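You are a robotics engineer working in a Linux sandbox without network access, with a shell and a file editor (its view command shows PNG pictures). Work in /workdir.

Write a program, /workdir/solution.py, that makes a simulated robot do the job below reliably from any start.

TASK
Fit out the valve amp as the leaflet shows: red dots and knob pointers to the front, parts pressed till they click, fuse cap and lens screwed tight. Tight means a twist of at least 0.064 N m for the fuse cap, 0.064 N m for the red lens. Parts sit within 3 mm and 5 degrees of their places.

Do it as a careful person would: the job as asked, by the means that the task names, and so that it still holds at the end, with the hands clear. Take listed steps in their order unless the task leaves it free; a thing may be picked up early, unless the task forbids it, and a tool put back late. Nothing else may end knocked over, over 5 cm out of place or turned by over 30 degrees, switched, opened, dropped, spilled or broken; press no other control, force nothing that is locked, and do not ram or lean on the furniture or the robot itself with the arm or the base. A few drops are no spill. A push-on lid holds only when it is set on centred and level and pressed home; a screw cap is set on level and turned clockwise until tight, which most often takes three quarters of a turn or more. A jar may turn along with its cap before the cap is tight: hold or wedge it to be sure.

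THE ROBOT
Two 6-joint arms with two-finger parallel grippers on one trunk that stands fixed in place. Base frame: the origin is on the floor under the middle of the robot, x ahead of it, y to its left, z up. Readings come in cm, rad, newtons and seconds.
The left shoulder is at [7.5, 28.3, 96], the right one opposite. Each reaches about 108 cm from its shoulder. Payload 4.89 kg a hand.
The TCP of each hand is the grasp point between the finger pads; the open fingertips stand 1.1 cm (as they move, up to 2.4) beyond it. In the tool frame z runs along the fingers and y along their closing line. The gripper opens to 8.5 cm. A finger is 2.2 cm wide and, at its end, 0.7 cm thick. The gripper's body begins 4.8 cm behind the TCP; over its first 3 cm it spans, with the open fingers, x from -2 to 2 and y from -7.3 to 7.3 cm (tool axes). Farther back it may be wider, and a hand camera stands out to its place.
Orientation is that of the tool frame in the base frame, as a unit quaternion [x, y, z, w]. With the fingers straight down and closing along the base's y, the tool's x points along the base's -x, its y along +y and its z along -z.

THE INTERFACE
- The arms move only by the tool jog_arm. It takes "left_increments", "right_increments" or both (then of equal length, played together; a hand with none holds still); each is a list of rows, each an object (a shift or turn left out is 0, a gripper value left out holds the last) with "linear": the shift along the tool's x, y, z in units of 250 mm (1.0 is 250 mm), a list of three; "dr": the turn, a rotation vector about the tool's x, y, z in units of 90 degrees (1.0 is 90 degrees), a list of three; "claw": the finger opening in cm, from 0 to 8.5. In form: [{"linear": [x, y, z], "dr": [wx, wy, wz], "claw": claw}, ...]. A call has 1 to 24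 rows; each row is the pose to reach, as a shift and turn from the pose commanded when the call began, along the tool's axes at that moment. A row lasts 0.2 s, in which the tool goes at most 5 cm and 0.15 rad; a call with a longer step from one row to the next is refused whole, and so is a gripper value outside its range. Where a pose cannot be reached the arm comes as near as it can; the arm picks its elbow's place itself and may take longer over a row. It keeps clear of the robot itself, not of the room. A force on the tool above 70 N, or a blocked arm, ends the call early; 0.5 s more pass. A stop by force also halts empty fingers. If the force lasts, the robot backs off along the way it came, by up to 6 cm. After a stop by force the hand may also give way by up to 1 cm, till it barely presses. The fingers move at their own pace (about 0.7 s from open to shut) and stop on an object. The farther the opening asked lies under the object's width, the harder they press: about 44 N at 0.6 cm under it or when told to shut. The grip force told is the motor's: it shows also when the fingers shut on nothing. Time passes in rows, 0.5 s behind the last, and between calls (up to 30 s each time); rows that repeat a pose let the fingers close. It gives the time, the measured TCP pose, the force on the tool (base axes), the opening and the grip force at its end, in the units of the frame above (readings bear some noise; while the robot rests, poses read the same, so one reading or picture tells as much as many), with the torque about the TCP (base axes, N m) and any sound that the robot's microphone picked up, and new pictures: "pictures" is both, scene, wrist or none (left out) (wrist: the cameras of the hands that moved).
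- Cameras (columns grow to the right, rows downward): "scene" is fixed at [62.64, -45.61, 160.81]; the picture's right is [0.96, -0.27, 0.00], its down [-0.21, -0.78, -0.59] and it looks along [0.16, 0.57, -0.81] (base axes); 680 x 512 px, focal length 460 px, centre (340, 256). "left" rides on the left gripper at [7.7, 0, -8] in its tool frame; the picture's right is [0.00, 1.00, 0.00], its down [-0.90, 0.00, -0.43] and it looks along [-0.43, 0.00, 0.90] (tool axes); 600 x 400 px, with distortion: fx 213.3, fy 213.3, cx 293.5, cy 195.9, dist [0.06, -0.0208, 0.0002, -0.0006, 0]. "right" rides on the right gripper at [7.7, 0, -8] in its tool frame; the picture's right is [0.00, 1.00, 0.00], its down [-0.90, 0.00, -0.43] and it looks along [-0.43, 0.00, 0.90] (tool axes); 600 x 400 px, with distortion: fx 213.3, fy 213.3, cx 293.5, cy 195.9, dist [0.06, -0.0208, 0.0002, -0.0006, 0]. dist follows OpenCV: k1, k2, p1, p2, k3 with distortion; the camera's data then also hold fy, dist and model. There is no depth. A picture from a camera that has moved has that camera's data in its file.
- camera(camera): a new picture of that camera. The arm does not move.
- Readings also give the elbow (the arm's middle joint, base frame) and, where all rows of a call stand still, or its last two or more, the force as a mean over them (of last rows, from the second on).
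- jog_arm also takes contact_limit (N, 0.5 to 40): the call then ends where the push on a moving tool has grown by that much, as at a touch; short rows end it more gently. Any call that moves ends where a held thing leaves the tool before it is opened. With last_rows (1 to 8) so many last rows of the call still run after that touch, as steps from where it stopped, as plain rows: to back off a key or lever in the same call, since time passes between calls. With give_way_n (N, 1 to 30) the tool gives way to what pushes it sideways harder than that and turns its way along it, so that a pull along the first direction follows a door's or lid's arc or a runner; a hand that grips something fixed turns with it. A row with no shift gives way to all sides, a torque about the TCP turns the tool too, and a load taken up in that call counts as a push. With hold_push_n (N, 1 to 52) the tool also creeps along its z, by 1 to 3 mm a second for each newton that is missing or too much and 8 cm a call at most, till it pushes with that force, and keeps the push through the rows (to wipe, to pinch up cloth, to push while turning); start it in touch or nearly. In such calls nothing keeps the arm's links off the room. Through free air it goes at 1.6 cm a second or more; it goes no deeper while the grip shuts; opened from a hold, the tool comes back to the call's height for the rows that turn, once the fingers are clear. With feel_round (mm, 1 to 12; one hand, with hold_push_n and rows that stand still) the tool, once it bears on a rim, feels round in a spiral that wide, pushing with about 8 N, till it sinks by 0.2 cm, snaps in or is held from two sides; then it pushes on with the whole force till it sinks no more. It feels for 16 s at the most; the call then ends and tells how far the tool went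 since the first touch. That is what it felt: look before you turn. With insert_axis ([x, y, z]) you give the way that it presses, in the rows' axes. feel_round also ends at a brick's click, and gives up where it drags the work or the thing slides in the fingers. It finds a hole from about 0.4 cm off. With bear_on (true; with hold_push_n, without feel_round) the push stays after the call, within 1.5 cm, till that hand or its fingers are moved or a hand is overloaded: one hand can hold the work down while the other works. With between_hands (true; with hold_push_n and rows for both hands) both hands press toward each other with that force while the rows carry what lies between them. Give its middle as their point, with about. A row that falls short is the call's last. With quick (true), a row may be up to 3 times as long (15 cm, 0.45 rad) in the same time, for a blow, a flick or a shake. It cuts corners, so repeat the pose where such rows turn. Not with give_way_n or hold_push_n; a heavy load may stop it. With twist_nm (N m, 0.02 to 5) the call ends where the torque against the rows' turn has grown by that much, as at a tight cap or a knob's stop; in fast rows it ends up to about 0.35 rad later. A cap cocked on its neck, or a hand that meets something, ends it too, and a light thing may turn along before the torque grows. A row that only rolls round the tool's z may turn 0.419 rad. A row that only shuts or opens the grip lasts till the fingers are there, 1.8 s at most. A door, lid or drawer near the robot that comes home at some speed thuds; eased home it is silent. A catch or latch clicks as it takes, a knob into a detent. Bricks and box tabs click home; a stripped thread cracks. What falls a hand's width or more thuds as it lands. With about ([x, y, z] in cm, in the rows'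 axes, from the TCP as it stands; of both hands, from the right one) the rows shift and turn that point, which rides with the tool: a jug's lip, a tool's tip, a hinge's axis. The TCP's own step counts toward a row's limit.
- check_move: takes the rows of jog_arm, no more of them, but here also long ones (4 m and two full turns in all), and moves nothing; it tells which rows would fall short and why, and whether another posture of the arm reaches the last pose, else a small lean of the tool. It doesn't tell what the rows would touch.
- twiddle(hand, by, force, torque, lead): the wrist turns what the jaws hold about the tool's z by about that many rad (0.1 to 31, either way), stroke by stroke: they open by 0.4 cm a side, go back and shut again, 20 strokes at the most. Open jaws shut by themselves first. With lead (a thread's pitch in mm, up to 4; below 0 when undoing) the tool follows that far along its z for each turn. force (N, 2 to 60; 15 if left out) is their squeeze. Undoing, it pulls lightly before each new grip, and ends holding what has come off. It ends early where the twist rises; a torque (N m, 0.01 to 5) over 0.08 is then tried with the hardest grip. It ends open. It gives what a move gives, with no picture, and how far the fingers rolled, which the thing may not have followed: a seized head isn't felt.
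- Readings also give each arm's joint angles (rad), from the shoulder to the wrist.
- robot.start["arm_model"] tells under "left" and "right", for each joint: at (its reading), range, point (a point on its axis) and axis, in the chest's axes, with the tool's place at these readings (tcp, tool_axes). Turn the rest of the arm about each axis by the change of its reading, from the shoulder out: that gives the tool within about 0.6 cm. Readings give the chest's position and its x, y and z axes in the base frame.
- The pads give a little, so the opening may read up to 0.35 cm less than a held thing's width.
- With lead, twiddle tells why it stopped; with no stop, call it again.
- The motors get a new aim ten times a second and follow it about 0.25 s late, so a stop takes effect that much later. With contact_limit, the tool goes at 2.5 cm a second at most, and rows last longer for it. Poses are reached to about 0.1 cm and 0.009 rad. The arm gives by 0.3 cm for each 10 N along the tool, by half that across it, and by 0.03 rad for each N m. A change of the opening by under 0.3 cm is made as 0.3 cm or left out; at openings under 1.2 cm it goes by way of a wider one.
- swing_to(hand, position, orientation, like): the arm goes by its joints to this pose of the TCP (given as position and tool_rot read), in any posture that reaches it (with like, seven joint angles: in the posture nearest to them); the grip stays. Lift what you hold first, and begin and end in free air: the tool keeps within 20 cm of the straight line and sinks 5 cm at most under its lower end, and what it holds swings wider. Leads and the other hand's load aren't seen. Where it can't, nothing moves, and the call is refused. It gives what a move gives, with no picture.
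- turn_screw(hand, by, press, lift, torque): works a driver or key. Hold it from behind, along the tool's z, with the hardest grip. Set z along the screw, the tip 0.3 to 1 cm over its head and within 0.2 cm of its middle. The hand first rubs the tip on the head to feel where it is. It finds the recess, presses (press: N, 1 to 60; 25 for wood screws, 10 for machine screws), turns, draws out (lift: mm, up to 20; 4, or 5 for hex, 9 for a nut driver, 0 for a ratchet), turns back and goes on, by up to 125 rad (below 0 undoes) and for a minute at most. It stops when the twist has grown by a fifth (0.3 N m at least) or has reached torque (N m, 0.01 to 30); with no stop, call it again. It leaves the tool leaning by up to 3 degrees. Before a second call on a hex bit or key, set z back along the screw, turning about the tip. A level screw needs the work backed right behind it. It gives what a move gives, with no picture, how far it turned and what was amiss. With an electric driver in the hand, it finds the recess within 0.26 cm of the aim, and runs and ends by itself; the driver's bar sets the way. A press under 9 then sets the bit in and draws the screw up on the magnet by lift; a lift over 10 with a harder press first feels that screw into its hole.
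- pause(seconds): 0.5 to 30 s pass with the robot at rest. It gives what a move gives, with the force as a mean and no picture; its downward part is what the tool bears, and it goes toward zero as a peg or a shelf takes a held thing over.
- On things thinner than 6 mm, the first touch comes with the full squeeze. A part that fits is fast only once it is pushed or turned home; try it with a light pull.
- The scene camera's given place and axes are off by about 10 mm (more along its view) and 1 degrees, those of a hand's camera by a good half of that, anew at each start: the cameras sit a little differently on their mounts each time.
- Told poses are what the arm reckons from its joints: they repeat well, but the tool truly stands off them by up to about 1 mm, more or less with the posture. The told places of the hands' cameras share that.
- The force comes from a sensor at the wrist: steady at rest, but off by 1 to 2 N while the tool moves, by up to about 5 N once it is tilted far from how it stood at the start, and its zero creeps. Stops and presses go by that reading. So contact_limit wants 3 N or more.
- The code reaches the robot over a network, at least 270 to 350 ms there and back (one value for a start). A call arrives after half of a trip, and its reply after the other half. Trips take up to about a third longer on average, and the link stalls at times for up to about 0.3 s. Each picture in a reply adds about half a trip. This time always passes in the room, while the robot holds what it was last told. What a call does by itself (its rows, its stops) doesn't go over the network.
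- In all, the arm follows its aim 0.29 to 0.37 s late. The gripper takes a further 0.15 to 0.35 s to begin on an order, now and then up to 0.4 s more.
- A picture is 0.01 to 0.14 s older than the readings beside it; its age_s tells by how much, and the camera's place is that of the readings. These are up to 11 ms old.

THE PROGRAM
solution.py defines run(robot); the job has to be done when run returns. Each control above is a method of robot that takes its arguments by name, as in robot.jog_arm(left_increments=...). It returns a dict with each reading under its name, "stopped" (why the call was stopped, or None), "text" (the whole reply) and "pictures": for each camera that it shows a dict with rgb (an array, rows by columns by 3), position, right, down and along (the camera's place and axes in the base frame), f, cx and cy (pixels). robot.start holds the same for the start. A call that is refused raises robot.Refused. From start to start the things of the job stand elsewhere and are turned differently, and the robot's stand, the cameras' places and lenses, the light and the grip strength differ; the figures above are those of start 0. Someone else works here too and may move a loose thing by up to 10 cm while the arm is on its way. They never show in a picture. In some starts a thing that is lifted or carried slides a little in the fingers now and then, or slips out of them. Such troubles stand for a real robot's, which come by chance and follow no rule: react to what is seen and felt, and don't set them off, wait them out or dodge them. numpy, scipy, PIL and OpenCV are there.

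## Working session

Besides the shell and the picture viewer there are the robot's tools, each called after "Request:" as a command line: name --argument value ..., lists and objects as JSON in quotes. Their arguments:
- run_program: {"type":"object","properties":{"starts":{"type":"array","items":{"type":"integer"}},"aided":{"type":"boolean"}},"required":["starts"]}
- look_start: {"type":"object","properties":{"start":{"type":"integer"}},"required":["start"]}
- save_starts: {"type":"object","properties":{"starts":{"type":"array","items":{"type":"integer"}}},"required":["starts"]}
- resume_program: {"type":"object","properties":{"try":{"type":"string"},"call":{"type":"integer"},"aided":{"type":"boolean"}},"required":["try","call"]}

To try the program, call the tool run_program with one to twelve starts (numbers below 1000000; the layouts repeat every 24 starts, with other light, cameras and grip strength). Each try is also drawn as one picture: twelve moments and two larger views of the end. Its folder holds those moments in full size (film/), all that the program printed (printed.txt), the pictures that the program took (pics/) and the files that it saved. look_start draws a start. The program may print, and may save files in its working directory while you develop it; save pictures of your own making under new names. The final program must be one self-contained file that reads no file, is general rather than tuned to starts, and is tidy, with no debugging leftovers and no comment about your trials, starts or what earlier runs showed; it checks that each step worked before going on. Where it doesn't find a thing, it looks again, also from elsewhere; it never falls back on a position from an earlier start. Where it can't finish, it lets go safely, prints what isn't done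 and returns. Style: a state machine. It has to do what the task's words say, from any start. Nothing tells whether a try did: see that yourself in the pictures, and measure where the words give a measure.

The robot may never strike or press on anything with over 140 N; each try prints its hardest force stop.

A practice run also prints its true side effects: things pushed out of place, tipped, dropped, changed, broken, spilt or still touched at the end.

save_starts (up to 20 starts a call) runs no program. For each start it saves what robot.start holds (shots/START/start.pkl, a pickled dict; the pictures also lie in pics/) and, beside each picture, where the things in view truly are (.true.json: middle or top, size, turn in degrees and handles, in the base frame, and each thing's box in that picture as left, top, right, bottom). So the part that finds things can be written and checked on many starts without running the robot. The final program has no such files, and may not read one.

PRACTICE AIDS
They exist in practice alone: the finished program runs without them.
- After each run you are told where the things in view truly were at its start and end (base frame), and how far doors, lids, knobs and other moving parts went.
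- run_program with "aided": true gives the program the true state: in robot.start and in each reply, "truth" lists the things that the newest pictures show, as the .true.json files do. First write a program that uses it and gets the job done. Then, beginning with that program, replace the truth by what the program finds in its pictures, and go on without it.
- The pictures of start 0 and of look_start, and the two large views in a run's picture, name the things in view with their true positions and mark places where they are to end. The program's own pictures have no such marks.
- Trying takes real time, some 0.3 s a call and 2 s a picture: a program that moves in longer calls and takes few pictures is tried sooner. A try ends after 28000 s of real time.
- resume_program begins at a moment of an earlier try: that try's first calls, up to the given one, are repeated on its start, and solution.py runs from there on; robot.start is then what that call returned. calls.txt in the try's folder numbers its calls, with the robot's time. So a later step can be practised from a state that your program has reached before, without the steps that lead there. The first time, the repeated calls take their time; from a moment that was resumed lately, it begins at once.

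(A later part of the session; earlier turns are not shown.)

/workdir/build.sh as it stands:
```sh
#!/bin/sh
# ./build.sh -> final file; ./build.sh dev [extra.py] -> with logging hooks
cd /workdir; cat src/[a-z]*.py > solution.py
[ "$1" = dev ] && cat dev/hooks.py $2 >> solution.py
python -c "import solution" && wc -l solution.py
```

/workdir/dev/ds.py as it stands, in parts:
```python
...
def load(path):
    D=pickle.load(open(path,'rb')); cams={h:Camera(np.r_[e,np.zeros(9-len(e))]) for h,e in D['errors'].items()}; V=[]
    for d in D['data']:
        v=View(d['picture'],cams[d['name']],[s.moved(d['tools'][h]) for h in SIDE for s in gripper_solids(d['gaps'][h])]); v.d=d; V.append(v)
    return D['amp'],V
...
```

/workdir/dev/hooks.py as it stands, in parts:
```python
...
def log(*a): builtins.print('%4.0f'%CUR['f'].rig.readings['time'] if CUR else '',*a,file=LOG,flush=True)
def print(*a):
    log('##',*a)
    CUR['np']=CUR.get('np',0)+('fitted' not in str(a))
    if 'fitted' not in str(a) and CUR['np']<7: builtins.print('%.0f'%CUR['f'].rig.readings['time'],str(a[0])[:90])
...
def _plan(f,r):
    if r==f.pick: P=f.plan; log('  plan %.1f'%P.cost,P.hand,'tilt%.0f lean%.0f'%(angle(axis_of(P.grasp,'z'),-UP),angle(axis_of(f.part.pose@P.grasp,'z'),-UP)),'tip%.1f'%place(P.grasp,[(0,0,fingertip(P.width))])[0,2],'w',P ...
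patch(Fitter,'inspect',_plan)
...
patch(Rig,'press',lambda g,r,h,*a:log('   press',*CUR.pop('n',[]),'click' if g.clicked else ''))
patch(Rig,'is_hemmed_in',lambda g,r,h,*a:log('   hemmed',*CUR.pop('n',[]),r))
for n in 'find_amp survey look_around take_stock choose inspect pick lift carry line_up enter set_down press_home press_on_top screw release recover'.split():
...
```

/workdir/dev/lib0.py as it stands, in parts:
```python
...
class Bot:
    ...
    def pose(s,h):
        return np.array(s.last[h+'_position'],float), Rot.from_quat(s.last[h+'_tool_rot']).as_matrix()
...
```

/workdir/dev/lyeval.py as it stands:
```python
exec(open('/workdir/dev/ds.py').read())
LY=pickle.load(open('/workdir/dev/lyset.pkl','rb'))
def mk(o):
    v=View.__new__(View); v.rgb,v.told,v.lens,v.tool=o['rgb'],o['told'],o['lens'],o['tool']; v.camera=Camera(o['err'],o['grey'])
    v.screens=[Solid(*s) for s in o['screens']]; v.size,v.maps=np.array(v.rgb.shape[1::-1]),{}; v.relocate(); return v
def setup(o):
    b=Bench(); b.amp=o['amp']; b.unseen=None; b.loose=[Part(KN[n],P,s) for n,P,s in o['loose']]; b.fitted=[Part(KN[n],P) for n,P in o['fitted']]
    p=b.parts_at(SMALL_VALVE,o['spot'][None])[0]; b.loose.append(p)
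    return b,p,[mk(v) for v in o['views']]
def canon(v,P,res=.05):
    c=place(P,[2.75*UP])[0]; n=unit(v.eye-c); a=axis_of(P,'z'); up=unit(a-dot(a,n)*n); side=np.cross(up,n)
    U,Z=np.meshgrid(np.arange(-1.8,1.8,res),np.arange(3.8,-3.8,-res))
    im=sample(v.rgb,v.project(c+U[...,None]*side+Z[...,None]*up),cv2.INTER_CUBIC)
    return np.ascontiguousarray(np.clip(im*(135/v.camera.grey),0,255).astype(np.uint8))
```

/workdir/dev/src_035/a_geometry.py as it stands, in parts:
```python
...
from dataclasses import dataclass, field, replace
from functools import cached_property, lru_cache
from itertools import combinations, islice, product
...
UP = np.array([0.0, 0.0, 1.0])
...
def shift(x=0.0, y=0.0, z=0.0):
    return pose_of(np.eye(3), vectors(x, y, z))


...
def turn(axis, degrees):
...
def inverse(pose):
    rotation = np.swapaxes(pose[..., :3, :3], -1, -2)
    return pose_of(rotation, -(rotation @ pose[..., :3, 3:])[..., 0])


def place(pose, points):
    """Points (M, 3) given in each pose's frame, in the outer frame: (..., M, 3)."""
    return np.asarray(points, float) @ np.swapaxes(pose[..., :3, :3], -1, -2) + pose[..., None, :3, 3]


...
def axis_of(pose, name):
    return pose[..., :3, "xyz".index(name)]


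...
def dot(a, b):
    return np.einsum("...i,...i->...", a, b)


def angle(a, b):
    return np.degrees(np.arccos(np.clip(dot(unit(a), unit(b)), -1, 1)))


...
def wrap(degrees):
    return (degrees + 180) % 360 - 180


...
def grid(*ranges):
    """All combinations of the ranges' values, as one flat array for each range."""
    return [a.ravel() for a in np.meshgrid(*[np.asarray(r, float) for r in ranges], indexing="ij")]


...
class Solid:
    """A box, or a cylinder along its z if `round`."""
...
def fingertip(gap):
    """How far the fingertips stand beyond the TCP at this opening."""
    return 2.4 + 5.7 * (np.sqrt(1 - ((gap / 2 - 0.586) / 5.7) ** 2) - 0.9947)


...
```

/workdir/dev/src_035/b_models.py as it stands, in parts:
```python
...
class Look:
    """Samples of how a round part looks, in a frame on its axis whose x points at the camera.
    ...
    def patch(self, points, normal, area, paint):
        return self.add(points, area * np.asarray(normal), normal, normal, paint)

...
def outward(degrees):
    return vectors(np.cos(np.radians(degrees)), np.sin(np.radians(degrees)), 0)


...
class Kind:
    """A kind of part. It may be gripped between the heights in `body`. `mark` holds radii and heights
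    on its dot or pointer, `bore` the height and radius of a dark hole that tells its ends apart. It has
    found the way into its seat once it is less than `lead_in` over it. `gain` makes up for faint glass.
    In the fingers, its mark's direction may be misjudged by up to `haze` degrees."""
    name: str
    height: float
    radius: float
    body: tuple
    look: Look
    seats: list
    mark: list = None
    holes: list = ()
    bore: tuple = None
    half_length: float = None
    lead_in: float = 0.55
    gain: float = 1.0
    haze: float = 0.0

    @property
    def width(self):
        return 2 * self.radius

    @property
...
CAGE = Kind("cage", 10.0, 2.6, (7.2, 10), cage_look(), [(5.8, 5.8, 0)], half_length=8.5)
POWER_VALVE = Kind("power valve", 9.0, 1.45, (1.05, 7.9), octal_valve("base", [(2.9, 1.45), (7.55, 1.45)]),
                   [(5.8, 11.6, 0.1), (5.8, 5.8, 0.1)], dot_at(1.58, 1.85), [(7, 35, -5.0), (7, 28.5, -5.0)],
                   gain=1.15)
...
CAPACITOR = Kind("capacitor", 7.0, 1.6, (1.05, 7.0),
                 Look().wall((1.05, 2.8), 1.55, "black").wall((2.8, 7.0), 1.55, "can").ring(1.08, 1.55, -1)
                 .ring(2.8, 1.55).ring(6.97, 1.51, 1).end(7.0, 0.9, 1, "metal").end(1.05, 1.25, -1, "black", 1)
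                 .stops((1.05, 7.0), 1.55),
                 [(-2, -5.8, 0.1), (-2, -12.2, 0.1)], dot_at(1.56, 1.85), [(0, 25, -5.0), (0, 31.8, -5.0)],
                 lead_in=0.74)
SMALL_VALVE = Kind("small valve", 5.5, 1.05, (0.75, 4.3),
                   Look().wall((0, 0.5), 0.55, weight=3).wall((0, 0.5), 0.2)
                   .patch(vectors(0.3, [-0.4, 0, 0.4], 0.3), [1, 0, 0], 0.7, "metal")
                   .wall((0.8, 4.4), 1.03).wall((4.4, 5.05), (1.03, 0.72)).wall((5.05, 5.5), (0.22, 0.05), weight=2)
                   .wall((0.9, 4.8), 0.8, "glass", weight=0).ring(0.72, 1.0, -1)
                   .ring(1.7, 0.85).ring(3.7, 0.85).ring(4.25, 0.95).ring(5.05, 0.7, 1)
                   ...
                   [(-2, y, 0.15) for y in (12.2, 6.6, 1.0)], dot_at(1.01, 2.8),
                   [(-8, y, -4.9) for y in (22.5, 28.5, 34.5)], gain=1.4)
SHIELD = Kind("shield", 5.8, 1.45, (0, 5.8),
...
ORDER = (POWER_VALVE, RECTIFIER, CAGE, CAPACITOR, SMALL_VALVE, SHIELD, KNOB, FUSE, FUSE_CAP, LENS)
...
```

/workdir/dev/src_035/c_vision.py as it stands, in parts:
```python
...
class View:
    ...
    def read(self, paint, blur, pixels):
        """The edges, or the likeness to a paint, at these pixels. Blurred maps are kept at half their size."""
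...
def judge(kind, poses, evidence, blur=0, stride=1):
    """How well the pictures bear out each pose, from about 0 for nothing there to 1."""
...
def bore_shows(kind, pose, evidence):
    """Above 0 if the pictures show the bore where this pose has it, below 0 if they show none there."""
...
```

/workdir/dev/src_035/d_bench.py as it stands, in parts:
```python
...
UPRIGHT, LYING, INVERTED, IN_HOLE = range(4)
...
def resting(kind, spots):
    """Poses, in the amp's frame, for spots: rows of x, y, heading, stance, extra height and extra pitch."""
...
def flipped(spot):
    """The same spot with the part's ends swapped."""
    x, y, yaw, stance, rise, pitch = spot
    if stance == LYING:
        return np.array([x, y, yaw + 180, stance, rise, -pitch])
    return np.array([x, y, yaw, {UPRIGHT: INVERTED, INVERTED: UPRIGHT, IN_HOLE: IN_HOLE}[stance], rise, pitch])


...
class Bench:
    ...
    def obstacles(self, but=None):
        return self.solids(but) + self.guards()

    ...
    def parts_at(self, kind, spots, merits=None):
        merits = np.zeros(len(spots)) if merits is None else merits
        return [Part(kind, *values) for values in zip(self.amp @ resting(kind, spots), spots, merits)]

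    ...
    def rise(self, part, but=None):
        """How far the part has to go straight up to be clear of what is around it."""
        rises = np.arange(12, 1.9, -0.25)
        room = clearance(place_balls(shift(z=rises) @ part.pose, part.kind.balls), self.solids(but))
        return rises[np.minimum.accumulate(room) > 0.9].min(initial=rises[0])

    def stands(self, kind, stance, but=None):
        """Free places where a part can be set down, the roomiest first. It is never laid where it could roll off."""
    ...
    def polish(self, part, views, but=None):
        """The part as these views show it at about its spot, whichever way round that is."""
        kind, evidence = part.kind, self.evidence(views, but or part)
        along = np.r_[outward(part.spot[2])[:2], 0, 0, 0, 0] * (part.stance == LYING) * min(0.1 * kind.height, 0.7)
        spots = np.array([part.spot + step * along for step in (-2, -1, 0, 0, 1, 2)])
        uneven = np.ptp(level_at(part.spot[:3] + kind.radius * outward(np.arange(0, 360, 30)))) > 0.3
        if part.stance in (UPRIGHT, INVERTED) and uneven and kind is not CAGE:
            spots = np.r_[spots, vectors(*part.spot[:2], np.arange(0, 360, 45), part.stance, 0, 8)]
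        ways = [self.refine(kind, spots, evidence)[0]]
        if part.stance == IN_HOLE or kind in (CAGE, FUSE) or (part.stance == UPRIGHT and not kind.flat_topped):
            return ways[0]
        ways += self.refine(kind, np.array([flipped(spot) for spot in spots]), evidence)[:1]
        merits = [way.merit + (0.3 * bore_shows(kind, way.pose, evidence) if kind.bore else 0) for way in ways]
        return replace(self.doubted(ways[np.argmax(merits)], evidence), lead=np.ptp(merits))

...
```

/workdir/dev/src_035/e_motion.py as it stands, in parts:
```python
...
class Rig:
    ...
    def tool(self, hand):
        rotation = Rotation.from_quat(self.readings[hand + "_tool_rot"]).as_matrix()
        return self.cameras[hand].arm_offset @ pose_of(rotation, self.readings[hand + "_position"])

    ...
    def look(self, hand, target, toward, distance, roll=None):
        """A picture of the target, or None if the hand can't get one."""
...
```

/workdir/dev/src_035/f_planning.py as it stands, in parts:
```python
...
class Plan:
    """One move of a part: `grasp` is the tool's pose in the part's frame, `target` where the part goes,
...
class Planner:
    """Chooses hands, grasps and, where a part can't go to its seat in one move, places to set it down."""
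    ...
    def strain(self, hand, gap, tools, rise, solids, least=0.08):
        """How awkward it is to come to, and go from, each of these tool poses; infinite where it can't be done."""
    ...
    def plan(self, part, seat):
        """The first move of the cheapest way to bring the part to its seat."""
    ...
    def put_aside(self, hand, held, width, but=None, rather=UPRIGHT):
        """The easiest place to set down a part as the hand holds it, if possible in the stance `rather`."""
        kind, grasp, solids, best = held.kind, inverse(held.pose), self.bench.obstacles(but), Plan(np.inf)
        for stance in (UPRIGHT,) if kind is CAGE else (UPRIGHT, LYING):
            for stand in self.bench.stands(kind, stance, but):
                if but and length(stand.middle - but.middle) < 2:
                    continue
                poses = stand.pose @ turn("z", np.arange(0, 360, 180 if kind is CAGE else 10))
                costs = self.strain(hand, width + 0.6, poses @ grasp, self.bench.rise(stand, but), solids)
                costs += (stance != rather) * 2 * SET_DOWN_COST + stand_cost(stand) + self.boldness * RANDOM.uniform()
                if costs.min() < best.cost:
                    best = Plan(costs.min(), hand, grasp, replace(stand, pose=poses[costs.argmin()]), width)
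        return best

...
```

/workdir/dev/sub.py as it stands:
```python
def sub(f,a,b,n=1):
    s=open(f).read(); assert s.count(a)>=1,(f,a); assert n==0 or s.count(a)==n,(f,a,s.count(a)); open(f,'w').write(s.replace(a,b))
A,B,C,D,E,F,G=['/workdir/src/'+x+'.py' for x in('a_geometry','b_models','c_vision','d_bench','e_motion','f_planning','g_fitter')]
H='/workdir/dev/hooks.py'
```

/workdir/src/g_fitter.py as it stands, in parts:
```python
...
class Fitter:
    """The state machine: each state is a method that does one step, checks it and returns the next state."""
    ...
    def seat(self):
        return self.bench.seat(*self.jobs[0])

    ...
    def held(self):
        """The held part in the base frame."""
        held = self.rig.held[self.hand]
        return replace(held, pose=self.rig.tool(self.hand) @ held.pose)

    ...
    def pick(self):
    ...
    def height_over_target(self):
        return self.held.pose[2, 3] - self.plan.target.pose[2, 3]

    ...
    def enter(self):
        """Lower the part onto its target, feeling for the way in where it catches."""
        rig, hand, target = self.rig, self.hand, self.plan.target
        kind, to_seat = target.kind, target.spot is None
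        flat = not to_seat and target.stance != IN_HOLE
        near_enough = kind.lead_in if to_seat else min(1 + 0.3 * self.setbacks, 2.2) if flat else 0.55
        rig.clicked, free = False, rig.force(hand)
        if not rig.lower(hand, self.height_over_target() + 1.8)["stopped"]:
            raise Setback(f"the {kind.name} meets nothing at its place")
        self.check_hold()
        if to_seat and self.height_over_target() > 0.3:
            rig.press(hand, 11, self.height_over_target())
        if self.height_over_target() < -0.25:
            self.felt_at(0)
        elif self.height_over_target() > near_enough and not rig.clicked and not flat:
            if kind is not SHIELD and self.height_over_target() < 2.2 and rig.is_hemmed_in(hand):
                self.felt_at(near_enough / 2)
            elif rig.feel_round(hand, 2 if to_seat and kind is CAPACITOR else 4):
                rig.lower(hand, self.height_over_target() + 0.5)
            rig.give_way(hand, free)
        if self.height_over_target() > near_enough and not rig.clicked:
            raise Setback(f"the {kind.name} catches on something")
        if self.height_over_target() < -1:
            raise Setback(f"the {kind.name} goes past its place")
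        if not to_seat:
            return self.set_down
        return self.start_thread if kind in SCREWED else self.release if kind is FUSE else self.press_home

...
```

```bash
cd /workdir && cat > /tmp/t7.py <<'EOF'
import pickle,re,numpy as np
np.set_printoptions(precision=2,suppress=True,linewidth=220)
F,S=pickle.load(open('/tmp/feat.pkl','rb')); I=list(S)
X=np.array([(lambda t:t[:,0]/(t[:,1]+10))(S[i][1].sum(1)) for i in I]); D=X[...,0]-X[...,1]; base=np.array([S[i][2][0]-S[i][2][1] for i in I])
groups=np.array_split(np.arange(len(I)),8)
def cv(sel,name):
    out=[]
    for g in groups:
        tr=np.setdiff1d(np.arange(len(I)),g); w=D[tr][:,sel].mean(0)/(D[tr][:,sel].var(0)+.01); w/= (D[tr][:,sel]@w).mean(); out.append(D[g][:,sel]@w)
    o=np.concatenate(out); c=o+base*6; print(name,len(sel),'t %.2f min %.2f'%(o.mean()/o.std(),o.min()),'with base t %.2f min %.2f'%(c.mean()/c.std(),c.min()),[I[k] for k in np.argsort(c)[:4]])
for pat in ('ring.*0\\.7\\)','ring.*0\\.85\\)','ring.*1\\.0\\)','ring.*0\\.5\\)','ring.*False','wall','.'):
    cv([k for k,f in enumerate(F) if re.match(pat,f)],pat)
for r in ('0.7','0.85'):
    sel=[k for k,f in enumerate(F) if re.match(f'ring.*, {r}\\)',f)]
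    for z in range(0,56,14): print(r,z/10,'\n',X[:,sel,0].mean(0)[z:z+14],'\n',X[:,sel,1].mean(0)[z:z+14])
def ring(z,r): return D[:,F.index(f'ring({z}, {r})')]
for name,o in dict(a=ring(.7,.85)+ring(1.7,.85)+ring(3.7,.85)-ring(3.3,.85)-ring(4.1,.85)-ring(4.4,.85),b=ring(.7,.7)+ring(1.7,.7)+ring(3.7,.7)-ring(3.3,.7)-ring(4.1,.7)-ring(4.4,.7),
   c=sum(ring(z,.7) for z in (.6,.8,1.6,1.7,3.7))-sum(ring(z,.7) for z in (3.2,3.3,4.1,4.3,4.4,4.5))).items():
    print(name,'t %.2f'%(o.mean()/o.std()),o)
EOF
python /tmp/t7.py
```

```text
ring.*0\.7\) 56 t 1.77 min -0.01 with base t 2.28 min -0.36 [4, 20, 25, 21]
ring.*0\.85\) 56 t 1.43 min -0.33 with base t 1.86 min -0.69 [4, 25, 24, 30]
ring.*1\.0\) 56 t 0.94 min -0.55 with base t 1.25 min -0.88 [4, 20, 25, 30]
ring.*0\.5\) 56 t 1.44 min -0.24 with base t 1.85 min -0.46 [4, 20, 34, 7]
ring.*False 224 t 1.67 min -0.22 with base t 1.85 min -0.32 [34, 4, 12, 7]
wall 448 t 1.50 min -0.40 with base t 1.96 min -0.24 [4, 20, 25, 24]
. 896 t 1.76 min -0.06 with base t 2.22 min -0.36 [4, 20, 25, 34]
0.7 0.0 
 [ 0.06  0.03  0.02  0.06  0.11  0.18  0.2   0.12  0.08  0.07  0.01 -0.04 -0.06 -0.03] 
 [ 0.1   0.09  0.07  0.02 -0.01  0.02  0.03  0.04  0.03 -0.01 -0.02 -0.01  0.01  0.02]
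0.7 1.4 
 [ 0.03  0.06  0.1   0.11  0.01 -0.04 -0.09 -0.11 -0.11 -0.1  -0.1  -0.1  -0.1  -0.11] 
 [ 0.01 -0.   -0.03 -0.05 -0.05 -0.06 -0.09 -0.1  -0.11 -0.1  -0.1  -0.1  -0.1  -0.11]
0.7 2.8 
 [-0.11 -0.11 -0.11 -0.12 -0.12 -0.1  -0.06  0.03  0.07  0.1   0.06  0.02 -0.01 -0.01] 
 [-0.1  -0.08 -0.06 -0.02  0.01  0.06  0.04 -0.   -0.03 -0.03 -0.02  0.02  0.05  0.09]
0.7 4.2 
 [ 0.01 -0.03 -0.07 -0.06 -0.03  0.06  0.18  0.21  0.18  0.12  0.03 -0.01 -0.01  0.02] 
 [ 0.1   0.12  0.15  0.12  0.08  0.07  0.07  0.09  0.12  0.08  0.01 -0.01  0.    0.02]
0.85 0.0 
 [ 0.05  0.04  0.03  0.04  0.13  0.25  0.23  0.2   0.19  0.09 -0.01 -0.05 -0.06 -0.03] 
 [ 0.06  0.07  0.07  0.04  0.05  0.09  0.1   0.08  0.04 -0.    0.   -0.01 -0.01 -0.02]
0.85 1.4 
 [ 0.01  0.04  0.09  0.1   0.01 -0.03 -0.06 -0.09 -0.09 -0.1  -0.1  -0.11 -0.11 -0.12] 
 [-0.02 -0.02 -0.04 -0.04 -0.06 -0.07 -0.1  -0.1  -0.11 -0.1  -0.09 -0.09 -0.09 -0.1 ]
0.85 2.8 
 [-0.13 -0.13 -0.12 -0.12 -0.12 -0.11 -0.08 -0.03  0.02  0.06  0.03 -0.   -0.01 -0.  ] 
 [-0.09 -0.07 -0.05 -0.02 -0.01  0.04  0.03 -0.02 -0.03 -0.02 -0.01  0.03  0.07  0.14]
0.85 4.2 
 [ 0.04  0.04 -0.01 -0.03 -0.01  0.07  0.19  0.18  0.09  0.05  0.01 -0.01  0.    0.03] 
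 [ 0.19  0.19  0.17  0.12  0.06  0.06  0.09  0.08  0.06  0.02 -0.   -0.01  0.    0.01]
a t 1.47 [ 0.26  0.24  0.34 -0.16  1.01  0.81  0.05  1.49  1.7   1.2   1.4   0.7   1.04  0.96  1.11  0.64  0.81  2.   -0.09  0.35  0.95  0.8  -0.12  0.19  0.82  0.94  0.52  0.96 -0.03  0.87  1.22  1.33  1.19  1.44]
b t 1.93 [ 0.3   0.56  1.12  0.19  1.23  0.94  0.19  1.31  1.49  1.35  1.43  1.08  1.02  0.96  1.04  0.79  1.09  1.5  -0.1   0.22  0.59  0.66  0.21  0.38  0.83  1.1   0.52  0.58  0.46  1.21  0.81  1.45  1.39  0.94]
c t 1.94 [ 0.79  0.89  1.31  0.08  2.26  1.69  0.25  2.61  3.01  2.22  2.57  2.24  2.23  1.67  2.1   1.15  1.79  2.85 -0.22  0.61  1.44  1.61  0.43  0.54  1.72  1.91  1.49  1.56  0.73  2.3   1.25  2.41  2.35  2.04]
```

```bash
cd /workdir && python - <<'EOF'
exec(open('dev/sub.py').read())
sub(B,'''    on its dot or pointer, `bore` the height and radius of a dark hole that tells its ends apart. It has
    found the way into its seat once it is less than `lead_in` over it. `gain` makes up for faint glass.
    In the fingers, its mark's direction may be misjudged by up to `haze` degrees."""''',
'''    on its dot or pointer. Its ends are told apart by `bore`, the height and radius of a dark hole, or by
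    `discs`, the heights that have a disc behind the glass and some that have none. It has found the way
    into its seat once it is less than `lead_in` over it. `gain` makes up for faint glass.
    In the fingers, its mark's direction may be misjudged by up to `haze` degrees."""''')
sub(B,'''    bore: tuple = None
''','''    bore: tuple = None
    discs: tuple = None
''')
sub(B,'''[(-8, y, -4.9) for y in (22.5, 28.5, 34.5)], gain=1.4)''','''[(-8, y, -4.9) for y in (22.5, 28.5, 34.5)], discs=((0.7, 1.7, 3.7), (3.3, 4.1, 4.4)), gain=1.4)''')
open(C,'a').write('''

def discs_show(kind, pose, evidence):
    """Above 0 if the pictures show the discs where this pose has them, rather than where it has none."""
    looks = [reduce(lambda look, z: look.ring(z, kind.radius * 2 / 3), heights, Look()) for heights in kind.discs]
    return np.subtract(*[judge(replace(kind, look=look), pose[None], evidence)[0] for look in looks])
''')
sub(D,'''        merits = [way.merit + (0.3 * bore_shows(kind, way.pose, evidence) if kind.bore else 0) for way in ways]
''','''        sign_shows = bore_shows if kind.bore else kind.discs and discs_show
        merits = [way.merit + (0.3 * sign_shows(kind, way.pose, evidence) if sign_shows else 0) for way in ways]
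''')
EOF
sed -n 1,22p src/a_geometry.py; sed -i 's/^from functools import cached_property, lru_cache$/from functools import cached_property, lru_cache, reduce/' src/a_geometry.py
cat > /tmp/t8.py <<'EOF'
exec(open('/workdir/dev/lyeval.py').read())
P=pickle.load(open('dev/lyfit.pkl','rb'))
for i,(s,w) in P.items():
    b,p,W=setup(LY[i]); out=[]
    for n in sorted({min(3,len(W)),min(4,len(W)),len(W)}):
      for start in (s,w):
        q=b.parts_at(SMALL_VALVE,start[None])[0]; f=b.polish(q,W[:n],p); out.append('%d:%+.2f'%(n,f.lead*np.sign(90-abs(wrap(f.spot[2]-s[2])))))
    print(i,*out)
EOF
export OMP_NUM_THREADS=1; time python /tmp/t8.py
```

```text
"""Fits out the valve amp in the leaflet's order.

The program finds the amp, calibrates the hand cameras on its red dots and then, part by part,
finds the part by fitting its shape to pictures, plans a grasp, sets the part down and takes it
anew where that is needed, and presses or screws it home. `Fitter` at the end is the state machine.

Lengths are in cm, and poses are 4x4 matrices (or stacks of them). The amp's frame has its origin
in the middle of the top plate, x towards the back and y to the left. A part's frame has its
origin in the middle of its foot, z towards its top and x towards its red dot or pointer.
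"""
from contextlib import suppress
from dataclasses import dataclass, field, replace
from functools import cached_property, lru_cache
from itertools import combinations, islice, product

import cv2
import numpy as np
from scipy.ndimage import gaussian_filter, grey_dilation
from scipy.optimize import least_squares
from scipy.spatial.transform import Rotation

RANDOM = np.random.default_rng(0)
0 3:+0.13 3:+0.12
1 3:+0.13 3:+0.13
2 2:+0.29 2:+0.27
4 3:-0.01 3:+0.11 4:+0.03 4:+0.08 6:+0.07 6:+0.10
5 3:+0.18 3:+0.19 4:+0.15 4:+0.16 6:+0.18 6:+0.19
6 3:+0.11 3:+0.13 4:+0.12 4:+0.14 6:+0.13 6:+0.15
7 3:+0.18 3:+0.13 4:+0.13 4:+0.08 6:+0.21 6:+0.13
8 3:+0.15 3:+0.16 4:+0.18 4:+0.16 5:+0.21 5:+0.20
9 3:+0.13 3:+0.11 4:+0.13 4:+0.17 5:+0.15 5:+0.21
10 3:+0.07 3:+0.13 4:+0.08 4:+0.11 6:+0.16 6:+0.16
11 3:+0.18 3:+0.18 4:+0.13 4:+0.14 6:+0.13 6:+0.13
12 3:+0.07 3:+0.05 4:+0.05 4:+0.10 6:+0.09 6:+0.09
13 3:+0.08 3:+0.08 4:+0.09 4:+0.09 6:+0.09 6:+0.11
14 3:+0.11 3:+0.10 4:+0.16 4:+0.11 5:+0.15 5:+0.15
15 3:+0.13 3:+0.13 4:+0.13 4:+0.12 5:+0.16 5:+0.15
16 3:+0.17 3:+0.21 4:+0.10 4:+0.14 6:+0.14 6:+0.11
17 3:+0.12 3:+0.12 4:+0.09 4:+0.10 6:+0.15 6:+0.11
18 3:+0.18 3:+0.13 4:+0.15 4:+0.13 6:+0.19 6:+0.17
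20 3:+0.05 3:+0.03
21 3:+0.06 3:+0.05
22 3:+0.08 3:+0.09
23 3:+0.05 3:+0.08
24 3:+0.08 3:+0.08
25 3:+0.06 3:+0.06
26 3:+0.09 3:+0.06 4:+0.09 4:+0.09 6:+0.07 6:+0.05
27 3:+0.08 3:+0.10 4:+0.06 4:+0.10 6:+0.14 6:+0.13
28 3:+0.09 3:+0.09
29 3:+0.10 3:+0.08
30 3:+0.11 3:+0.10 4:+0.15 4:+0.09
31 3:+0.08 3:+0.11 4:+0.16 4:+0.14
32 3:+0.11 3:+0.11
33 3:+0.15 3:+0.15 4:+0.17 4:+0.17
34 3:-0.00 3:+0.07 4:+0.07 4:+0.04
35 3:+0.13 3:+0.09 4:+0.05 4:+0.06 6:+0.10 6:+0.08
real	0m39.498s
user	0m39.134s
sys	0m0.291s
```

```bash
cd /workdir && cat > /tmp/t9.py <<'EOF'
exec(open('/workdir/dev/lyeval.py').read())
b,p,W=setup(LY[29]); D=pickle.load(open('runs/031_start145/shots.pkl','rb')); b.leaflet=Solid(*D['leaflet']); del D
pl=Planner(b); b.loose.remove(p)
for kind in (SMALL_VALVE,CAPACITOR,POWER_VALVE):
  for spot in ([-9.62,26.24,75.65,1,0,5.28],[-11.9,27.4,195.9,1,.1,0],[3,28,90,1,0,0],[8.4,-34.3,273.8,1,0,0]):
    p=b.parts_at(kind,np.array([spot]))[0]; b.loose.append(p); fitted=b.fitted; b.fitted=[q for q in fitted if ORDER.index(q.kind)<ORDER.index(kind)]
    P=pl.plan(p,b.seat(kind,kind.seats[-1])); b.loose.remove(p); b.fitted=fitted
    if np.isinf(P.cost): print('none'); continue
    print(kind.name,'plan %.1f'%P.cost,P.hand,'tilt%.0f'%angle(axis_of(P.grasp,'z'),-UP),place(P.grasp,[(0,0,fingertip(P.width))])[0],P.target.spot)
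    grasp=P.grasp; solids=b.obstacles()
    for stance in (UPRIGHT,LYING):
        print('   ',stance,np.array([pl.strain(P.hand,P.width+.6,s.pose@turn('z',np.arange(0,360,10))@grasp,b.rise(s),solids).min() for s in b.stands(kind,stance)]).round(1))
EOF
export OMP_NUM_THREADS=1; time python /tmp/t9.py
```

```text
small valve plan 12.3 left tilt60 [ 0.5  -0.13  2.22] [ -8.   28.5 180.    3.    0.    0. ]
    0 [4.6 4.6 4.6]
    1 [inf inf inf inf inf inf inf inf inf inf inf inf inf inf inf inf inf inf inf inf inf inf inf inf]
small valve plan 13.5 left tilt60 [ 0.5  -0.13  2.22] [ -8.   28.5 180.    3.    0.    0. ]
    0 [4.6 4.6 4.6]
    1 [inf inf inf inf inf inf inf inf inf inf inf inf inf inf inf inf inf inf inf inf inf inf inf inf]
small valve plan 12.4 left tilt60 [0.22 0.   2.4 ] [ -8.   28.5 180.    3.    0.    0. ]
    0 [4.6 4.6 4.6]
    1 [inf 1.8 inf inf inf 1.8 inf inf inf 1.9 inf inf 1.8 2.9 inf 1.9 1.8 inf 1.8 1.8 1.8 inf 1.9 1.8]
small valve plan 12.6 right tilt45 [ 0.18 -0.    2.35] [ -8.   22.5 180.    3.    0.    0. ]
    0 [3.2 inf inf]
    1 [inf inf inf inf inf inf inf inf inf inf inf inf inf inf inf inf inf inf inf inf inf inf inf inf]
capacitor plan 11.3 left tilt53 [0.8  0.   2.51] [  0.  25. 180.   3.   0.   0.]
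    0 [3.8 3.7]
    1 [inf 2.6 inf 2.6 inf inf 4.6 inf inf inf inf inf 2.6 inf 2.6 inf 2.6 2.6 inf inf inf inf inf inf]
capacitor plan 10.2 left tilt45 [0.71 0.   5.13] [  0.  25. 180.   3.   0.   0.]
    0 [2.8 2.8]
    1 [inf inf inf inf inf inf inf inf inf inf inf inf inf inf inf inf 3.4 3.4 inf inf inf inf inf inf]
capacitor plan 11.1 left tilt60 [0.52 0.   3.73] [  0.  25. 180.   3.   0.   0.]
    0 [4.6 4.6]
    1 [inf 1.6 inf 1.6 inf inf 1.7 2.4 inf inf inf inf 1.6 3.3 1.6 inf 1.6 1.6 inf inf 2.4 2.5 inf inf]
capacitor plan 15.9 right tilt90 [0.6  0.   5.84] [ -8. -37. 180.   1.   0.   0.]
    0 [inf inf]
    1 [inf inf inf inf inf inf inf 0.7 2.  2.1 2.3 0.8 inf inf inf inf inf inf inf 0.7 0.7 0.7 0.8 0.8]
power valve plan 11.4 left tilt53 [ 0.48 -0.    3.06] [  7.   28.5 180.    3.    0.    0. ]
    0 [3.7 3.7]
    1 [inf 4.2 inf inf 2.3 inf inf inf inf inf inf 2.3 2.3 inf 2.9 inf inf 2.3 inf inf inf inf]
power valve plan 10.3 left tilt45 [0.71 0.   5.88] [  7.   28.5 180.    3.    0.    0. ]
    0 [2.8 2.8]
    1 [inf inf inf inf inf inf inf inf inf inf inf inf inf inf inf inf inf inf inf inf inf inf]
power valve plan 11.2 left tilt60 [ 0.52 -0.    5.23] [  7.   28.5 180.    3.    0.    0. ]
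    0 [4.5 4.5]
    1 [inf 2.  inf inf 1.8 inf inf inf inf inf inf 1.7 1.7 inf 2.2 inf inf 1.8 inf inf inf inf]
power valve plan 14.0 right tilt90 [0.6  0.   6.59] [  8.5 -33.  270.    1.    0.    0. ]
    0 [inf inf]
    1 [inf inf inf inf inf 0.8 inf 2.5 2.7 2.9 0.8 inf inf inf inf inf 0.8 inf 0.8 0.8 0.9 0.7]
real	0m41.936s
user	0m41.487s
sys	0m0.499s
```

```bash
cd /workdir && python - <<'EOF'
s=open('/tmp/t9.py').read()
s=s[:s.index('    for stance in (UPRIGHT,LYING):')]+'''    S=b.stands(kind,LYING)
    for up in (0,.3,.6,.9):
        c=np.array([pl.strain(P.hand,P.width+.6,shift(z=up)@s.pose@turn('z',np.arange(0,360,10))@grasp,b.rise(s),solids).min() for s in S]); print('    up',up,np.isfinite(c).sum(),'%.1f'%c.min(),end='')
    print()
'''
open('/tmp/t9.py','w').write(s)
EOF
export OMP_NUM_THREADS=1; time python /tmp/t9.py
```

```text
small valve plan 12.3 left tilt60 [ 0.5  -0.13  2.22] [ -8.   28.5 180.    3.    0.    0. ]
    up 0 0 inf    up 0.3 13 2.1    up 0.6 14 1.7    up 0.9 15 1.6
small valve plan 13.5 left tilt60 [ 0.5  -0.13  2.22] [ -8.   28.5 180.    3.    0.    0. ]
    up 0 0 inf    up 0.3 13 2.1    up 0.6 14 1.7    up 0.9 15 1.6
small valve plan 12.4 left tilt60 [0.22 0.   2.4 ] [ -8.   28.5 180.    3.    0.    0. ]
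    up 0 12 1.8    up 0.3 13 1.6    up 0.6 14 1.5    up 0.9 17 1.5
small valve plan 12.6 right tilt45 [ 0.18 -0.    2.35] [ -8.   22.5 180.    3.    0.    0. ]
    up 0 0 inf    up 0.3 4 3.4    up 0.6 4 3.0    up 0.9 4 2.9
capacitor plan 11.3 left tilt53 [0.8  0.   2.51] [  0.  25. 180.   3.   0.   0.]
    up 0 7 2.6    up 0.3 10 2.2    up 0.6 10 2.1    up 0.9 10 2.0
capacitor plan 10.2 left tilt45 [0.71 0.   5.13] [  0.  25. 180.   3.   0.   0.]
    up 0 2 3.4    up 0.3 2 2.9    up 0.6 5 2.8    up 0.9 5 2.8
capacitor plan 11.1 left tilt60 [0.52 0.   3.73] [  0.  25. 180.   3.   0.   0.]
    up 0 11 1.6    up 0.3 11 1.5    up 0.6 12 1.5    up 0.9 13 1.5
capacitor plan 15.9 right tilt90 [0.6  0.   5.84] [ -8. -37. 180.   1.   0.   0.]
    up 0 10 0.7    up 0.3 10 0.6    up 0.6 10 0.6    up 0.9 10 0.5
power valve plan 11.4 left tilt53 [ 0.48 -0.    3.06] [  7.   28.5 180.    3.    0.    0. ]
    up 0 6 2.3    up 0.3 10 2.1    up 0.6 10 2.1    up 0.9 11 2.1
power valve plan 10.3 left tilt45 [0.71 0.   5.88] [  7.   28.5 180.    3.    0.    0. ]
    up 0 0 inf    up 0.3 2 3.1    up 0.6 5 2.9    up 0.9 5 2.8
power valve plan 11.2 left tilt60 [ 0.52 -0.    5.23] [  7.   28.5 180.    3.    0.    0. ]
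    up 0 6 1.7    up 0.3 9 1.6    up 0.6 11 1.5    up 0.9 11 1.5
power valve plan 14.0 right tilt90 [0.6  0.   6.59] [  8.5 -33.  270.    1.    0.    0. ]
    up 0 10 0.7    up 0.3 10 0.7    up 0.6 10 0.6    up 0.9 10 0.5
real	0m46.025s
user	0m45.294s
sys	0m0.567s
```

```bash
cd /workdir && for f in $(grep -l hemmed runs/0[23]*/log.txt); do awk -v f=$(basename $(dirname $f)) '/exam/{k=$5" "$6} /plan/{t=$0; sub(/.*-> /,"",t)} /call 4.5/{o=$0; sub(/.*over/,"",o); sub(/ .*/,"",o)} /hemmed/{print f,k,t,"over",o,$3,$4,$5,$6,$7,$8,$9; getline; if ($0~/call 8/) {sub(/.*over/,"");print "      then",$0}}' $f; done | grep -A1 "small valve" | cut -c1-190 | head -50; grep -h -A3 "exam . . small valve" runs/03*/log.txt | grep -A1 "plan.* 3\. " | grep -o "over[-0-9.]*" | sort | uniq -c | tr '\n' ' '
```

```text
020_start22 small valve None over 0.75 0@0.95 1@0.93 1@0.95 -0@0.83 False  
      then 0.12  it sank and bears again, or  h: [0.16, 0.02, -0.66]
--
022_start1 small valve None over 0.73 0@0.90 1@0.90 0@0.87 0@0.70 False  
      then 0.06  it sank and bears again, or  ch: [0.18, 0.0, -0.66]
022_start14 small valve None over 0.70 -0@0.91 0@0.89 0@0.85 -0@0.72 False  
      then 0.05  it sank and bears again, or  h: [0.23, 0.03, -0.67]
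--
022_start2 small valve None over 0.66 0@0.86 1@0.87 1@0.85 0@0.69 False  
      then 0.03  it sank and bears again, or  h: [0.22, 0.05, -0.66]
--
022_start23 small valve None over 0.74 -1@0.92 0@0.99 0@0.96 -1@0.77 False  
      then 0.13  it sank and bears again, or  h: [0.11, 0.02, -0.66]
--
022_start7 small valve None over 0.68 0@0.89 0@0.85 0@0.88 -0@0.68 False  
      then 0.01  it sank and bears again, or  uch: [0.16, 0.0, 0.01]
--
023_start18 small valve None over 0.64 0@0.82 0@0.82 1@0.78 0@0.64 False  
      then -0.01  it sank and bears again, or  h: [0.18, 0.04, -0.65]
--
029_start121 small valve [ -8.   28.5 180.    3.    0.    0. ] over 0.75 -3@0.89 2@0.91 3@0.92 -2@0.73 False  
      then 0.21  None : [-0.18, 0.14, -0.09]
--
029_start127 small valve [ -8.   28.5 180.    3.    0.    0. ] over 0.67 2@0.87 2@0.87 2@0.89 2@0.69 False  
      then 0.67  None : [-0.11, 0.06, -0.05]
029_start136 small valve None over 0.71 -0@0.86 1@0.84 1@0.84 1@0.68 False  
      then 0.04  it sank and bears again, or  : [0.12, -0.15, -0.66]
029_start137 small valve None over 0.71 -0@0.91 0@0.89 1@0.88 -1@0.78 False  
      then 0.06  it sank and bears again, or  h: [0.13, 0.03, -0.66]
--
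030_start148 small valve None over 0.74 -0@0.95 1@0.93 1@0.92 -0@0.80 False  
      then 0.06  it sank and bears again, or  ch: [0.13, 0.02, 0.01]
--
030_start156 small valve None over 0.73 0@0.91 0@0.93 0@0.92 0@0.74 False  
      then 0.09  it sank and bears again, or  uch: [0.2, 0.0, -0.67]
--
031_start145 small valve [ -8.   28.5 180.    3.    0.    0. ] over 0.77 -2@0.96 4@0.96 4@1.01 -1@0.82 False  
      then 0.27  None  [-0.02, -0.09, -0.03]
--
032_start170 small valve None over 0.76 -0@0.92 0@0.95 1@0.94 0@0.77 False  
      then 0.11  it sank and bears again, or  uch: [0.17, 0.0, 0.02]
--
035_start175 small valve [ -8.   28.5 180.    3.    0.    0. ] over 0.56 -1@0.74 2@0.71 2@0.71 -2@0.59 False  
      then -0.02  it sank and bears again, or  : [0.05, -0.02, -0.61]
--
035_start176 small valve None over 0.74 -0@0.96 1@0.95 0@0.93 0@0.78 False  
      then 0.09  it sank and bears again, or  h: [0.18, 0.01, -0.66]
```

```bash
cd /workdir && cat dev/x_screw.py; python - <<'EOF'
exec(open('dev/sub.py').read())
sub(F,'''        """The easiest place to set down a part as the hand holds it, if possible in the stance `rather`."""
        kind, grasp, solids, best = held.kind, inverse(held.pose), self.bench.obstacles(but), Plan(np.inf)
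        for stance in (UPRIGHT,) if kind is CAGE else (UPRIGHT, LYING):
''','''        """The easiest place to set down a part as the hand holds it, if possible in the stance `rather`.

        If need be, it is laid down with the fingers meeting the ground a little before it does."""
        kind, grasp, solids, best = held.kind, inverse(held.pose), self.bench.obstacles(but), Plan(np.inf)
        for stance in (UPRIGHT,) if kind is CAGE else (UPRIGHT, LYING):
            degrees, short = grid(np.arange(0, 360, 180 if kind is CAGE else 10), (0, 0.4) if stance == LYING else (0,))
''')
sub(F,'''                poses = stand.pose @ turn("z", np.arange(0, 360, 180 if kind is CAGE else 10))
                costs = self.strain(hand, width + 0.6, poses @ grasp, self.bench.rise(stand, but), solids)
''','''                poses = shift(z=short) @ stand.pose @ turn("z", degrees)
                costs = self.strain(hand, width + 0.6, poses @ grasp, self.bench.rise(stand, but), solids) + 6 * short
''')
sub(G,'''        rig.clicked, free = False, rig.force(hand)
''','''        height_tells = to_seat or kind is not SMALL_VALVE or self.part.stance == IN_HOLE
        rig.clicked, free = False, rig.force(hand)
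''')
sub(G,'''        elif self.height_over_target() > near_enough and not rig.clicked and not flat:
''','''        elif (self.height_over_target() > near_enough or not height_tells) and not rig.clicked and not flat:
''')
sub(G,'''        """Lower the part onto its target, feeling for the way in where it catches."""
''','''        """Lower the part onto its target, feeling for the way in where it catches.

        A small valve's hole is so shallow that, unless it came from one, its height doesn't tell whether it is in."""
''')
sub(H,'''patch(Rig,'is_hemmed_in',lambda g,r,h,*a:log('   hemmed',*CUR.pop('n',[]),r))''','''patch(Rig,'nudge',lambda g,r,h,w:CUR.setdefault('side',[]).append('%.1f'%dot(g.force(h),axis_of(g.tool(h),'y'))))
patch(Rig,'is_hemmed_in',lambda g,r,h,*a:log('   hemmed',*CUR.pop('n',[]),r,*CUR.pop('side')[-4:]))''')
EOF
cat > dev/x_sv.py <<'EOF'


def setup(f):
    """Only the lying small valve; on odd-seeded runs its ends are swapped at the first pick."""
    f.jobs=[j for j in f.jobs if j[0] is SMALL_VALVE][:1]
    force=[int(f.rig.readings['pictures']['scene']['rgb'].sum())%2==0]
    ch=Fitter.choose
    def choose(self):
        if self.jobs and self.part is None:
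            self.part=[p for p in self.bench.loose if p.kind is SMALL_VALVE and p.stance==LYING][0]
        if self.jobs:
            n=self.setbacks; self.setbacks=0
            if self.part not in self.bench.loose: self.part=min([p for p in self.bench.loose if p.kind is SMALL_VALVE],key=lambda p:p.stance)
            r=ch(self); self.setbacks=n; return r
        return ch(self)
    Fitter.choose=choose
    ex=Fitter.examine
    def examine(self,hand,part):
        r=ex(self,hand,part)
        if r and force[0] and CUR['state']=='inspect' and part is self.part and part.stance==LYING:
            s=flipped(part.spot+np.r_[-.5*outward(part.spot[2])[:2],0,0,0,0]); part.spot=s; part.pose=self.bench.amp@resting(part.kind,[s])[0]; print('FORCED FLIP')
        return r
    Fitter.examine=examine
    en=Fitter.enter
    def enter(self):
        if self.plan.target.spot is None or self.plan.target.stance!=LYING: force[0]=False
        return en(self)
    Fitter.enter=enter
EOF
./build.sh dev dev/x_sv.py
```

```text
def setup(f): f.jobs=f.jobs[-3:]
2509 solution.py
```

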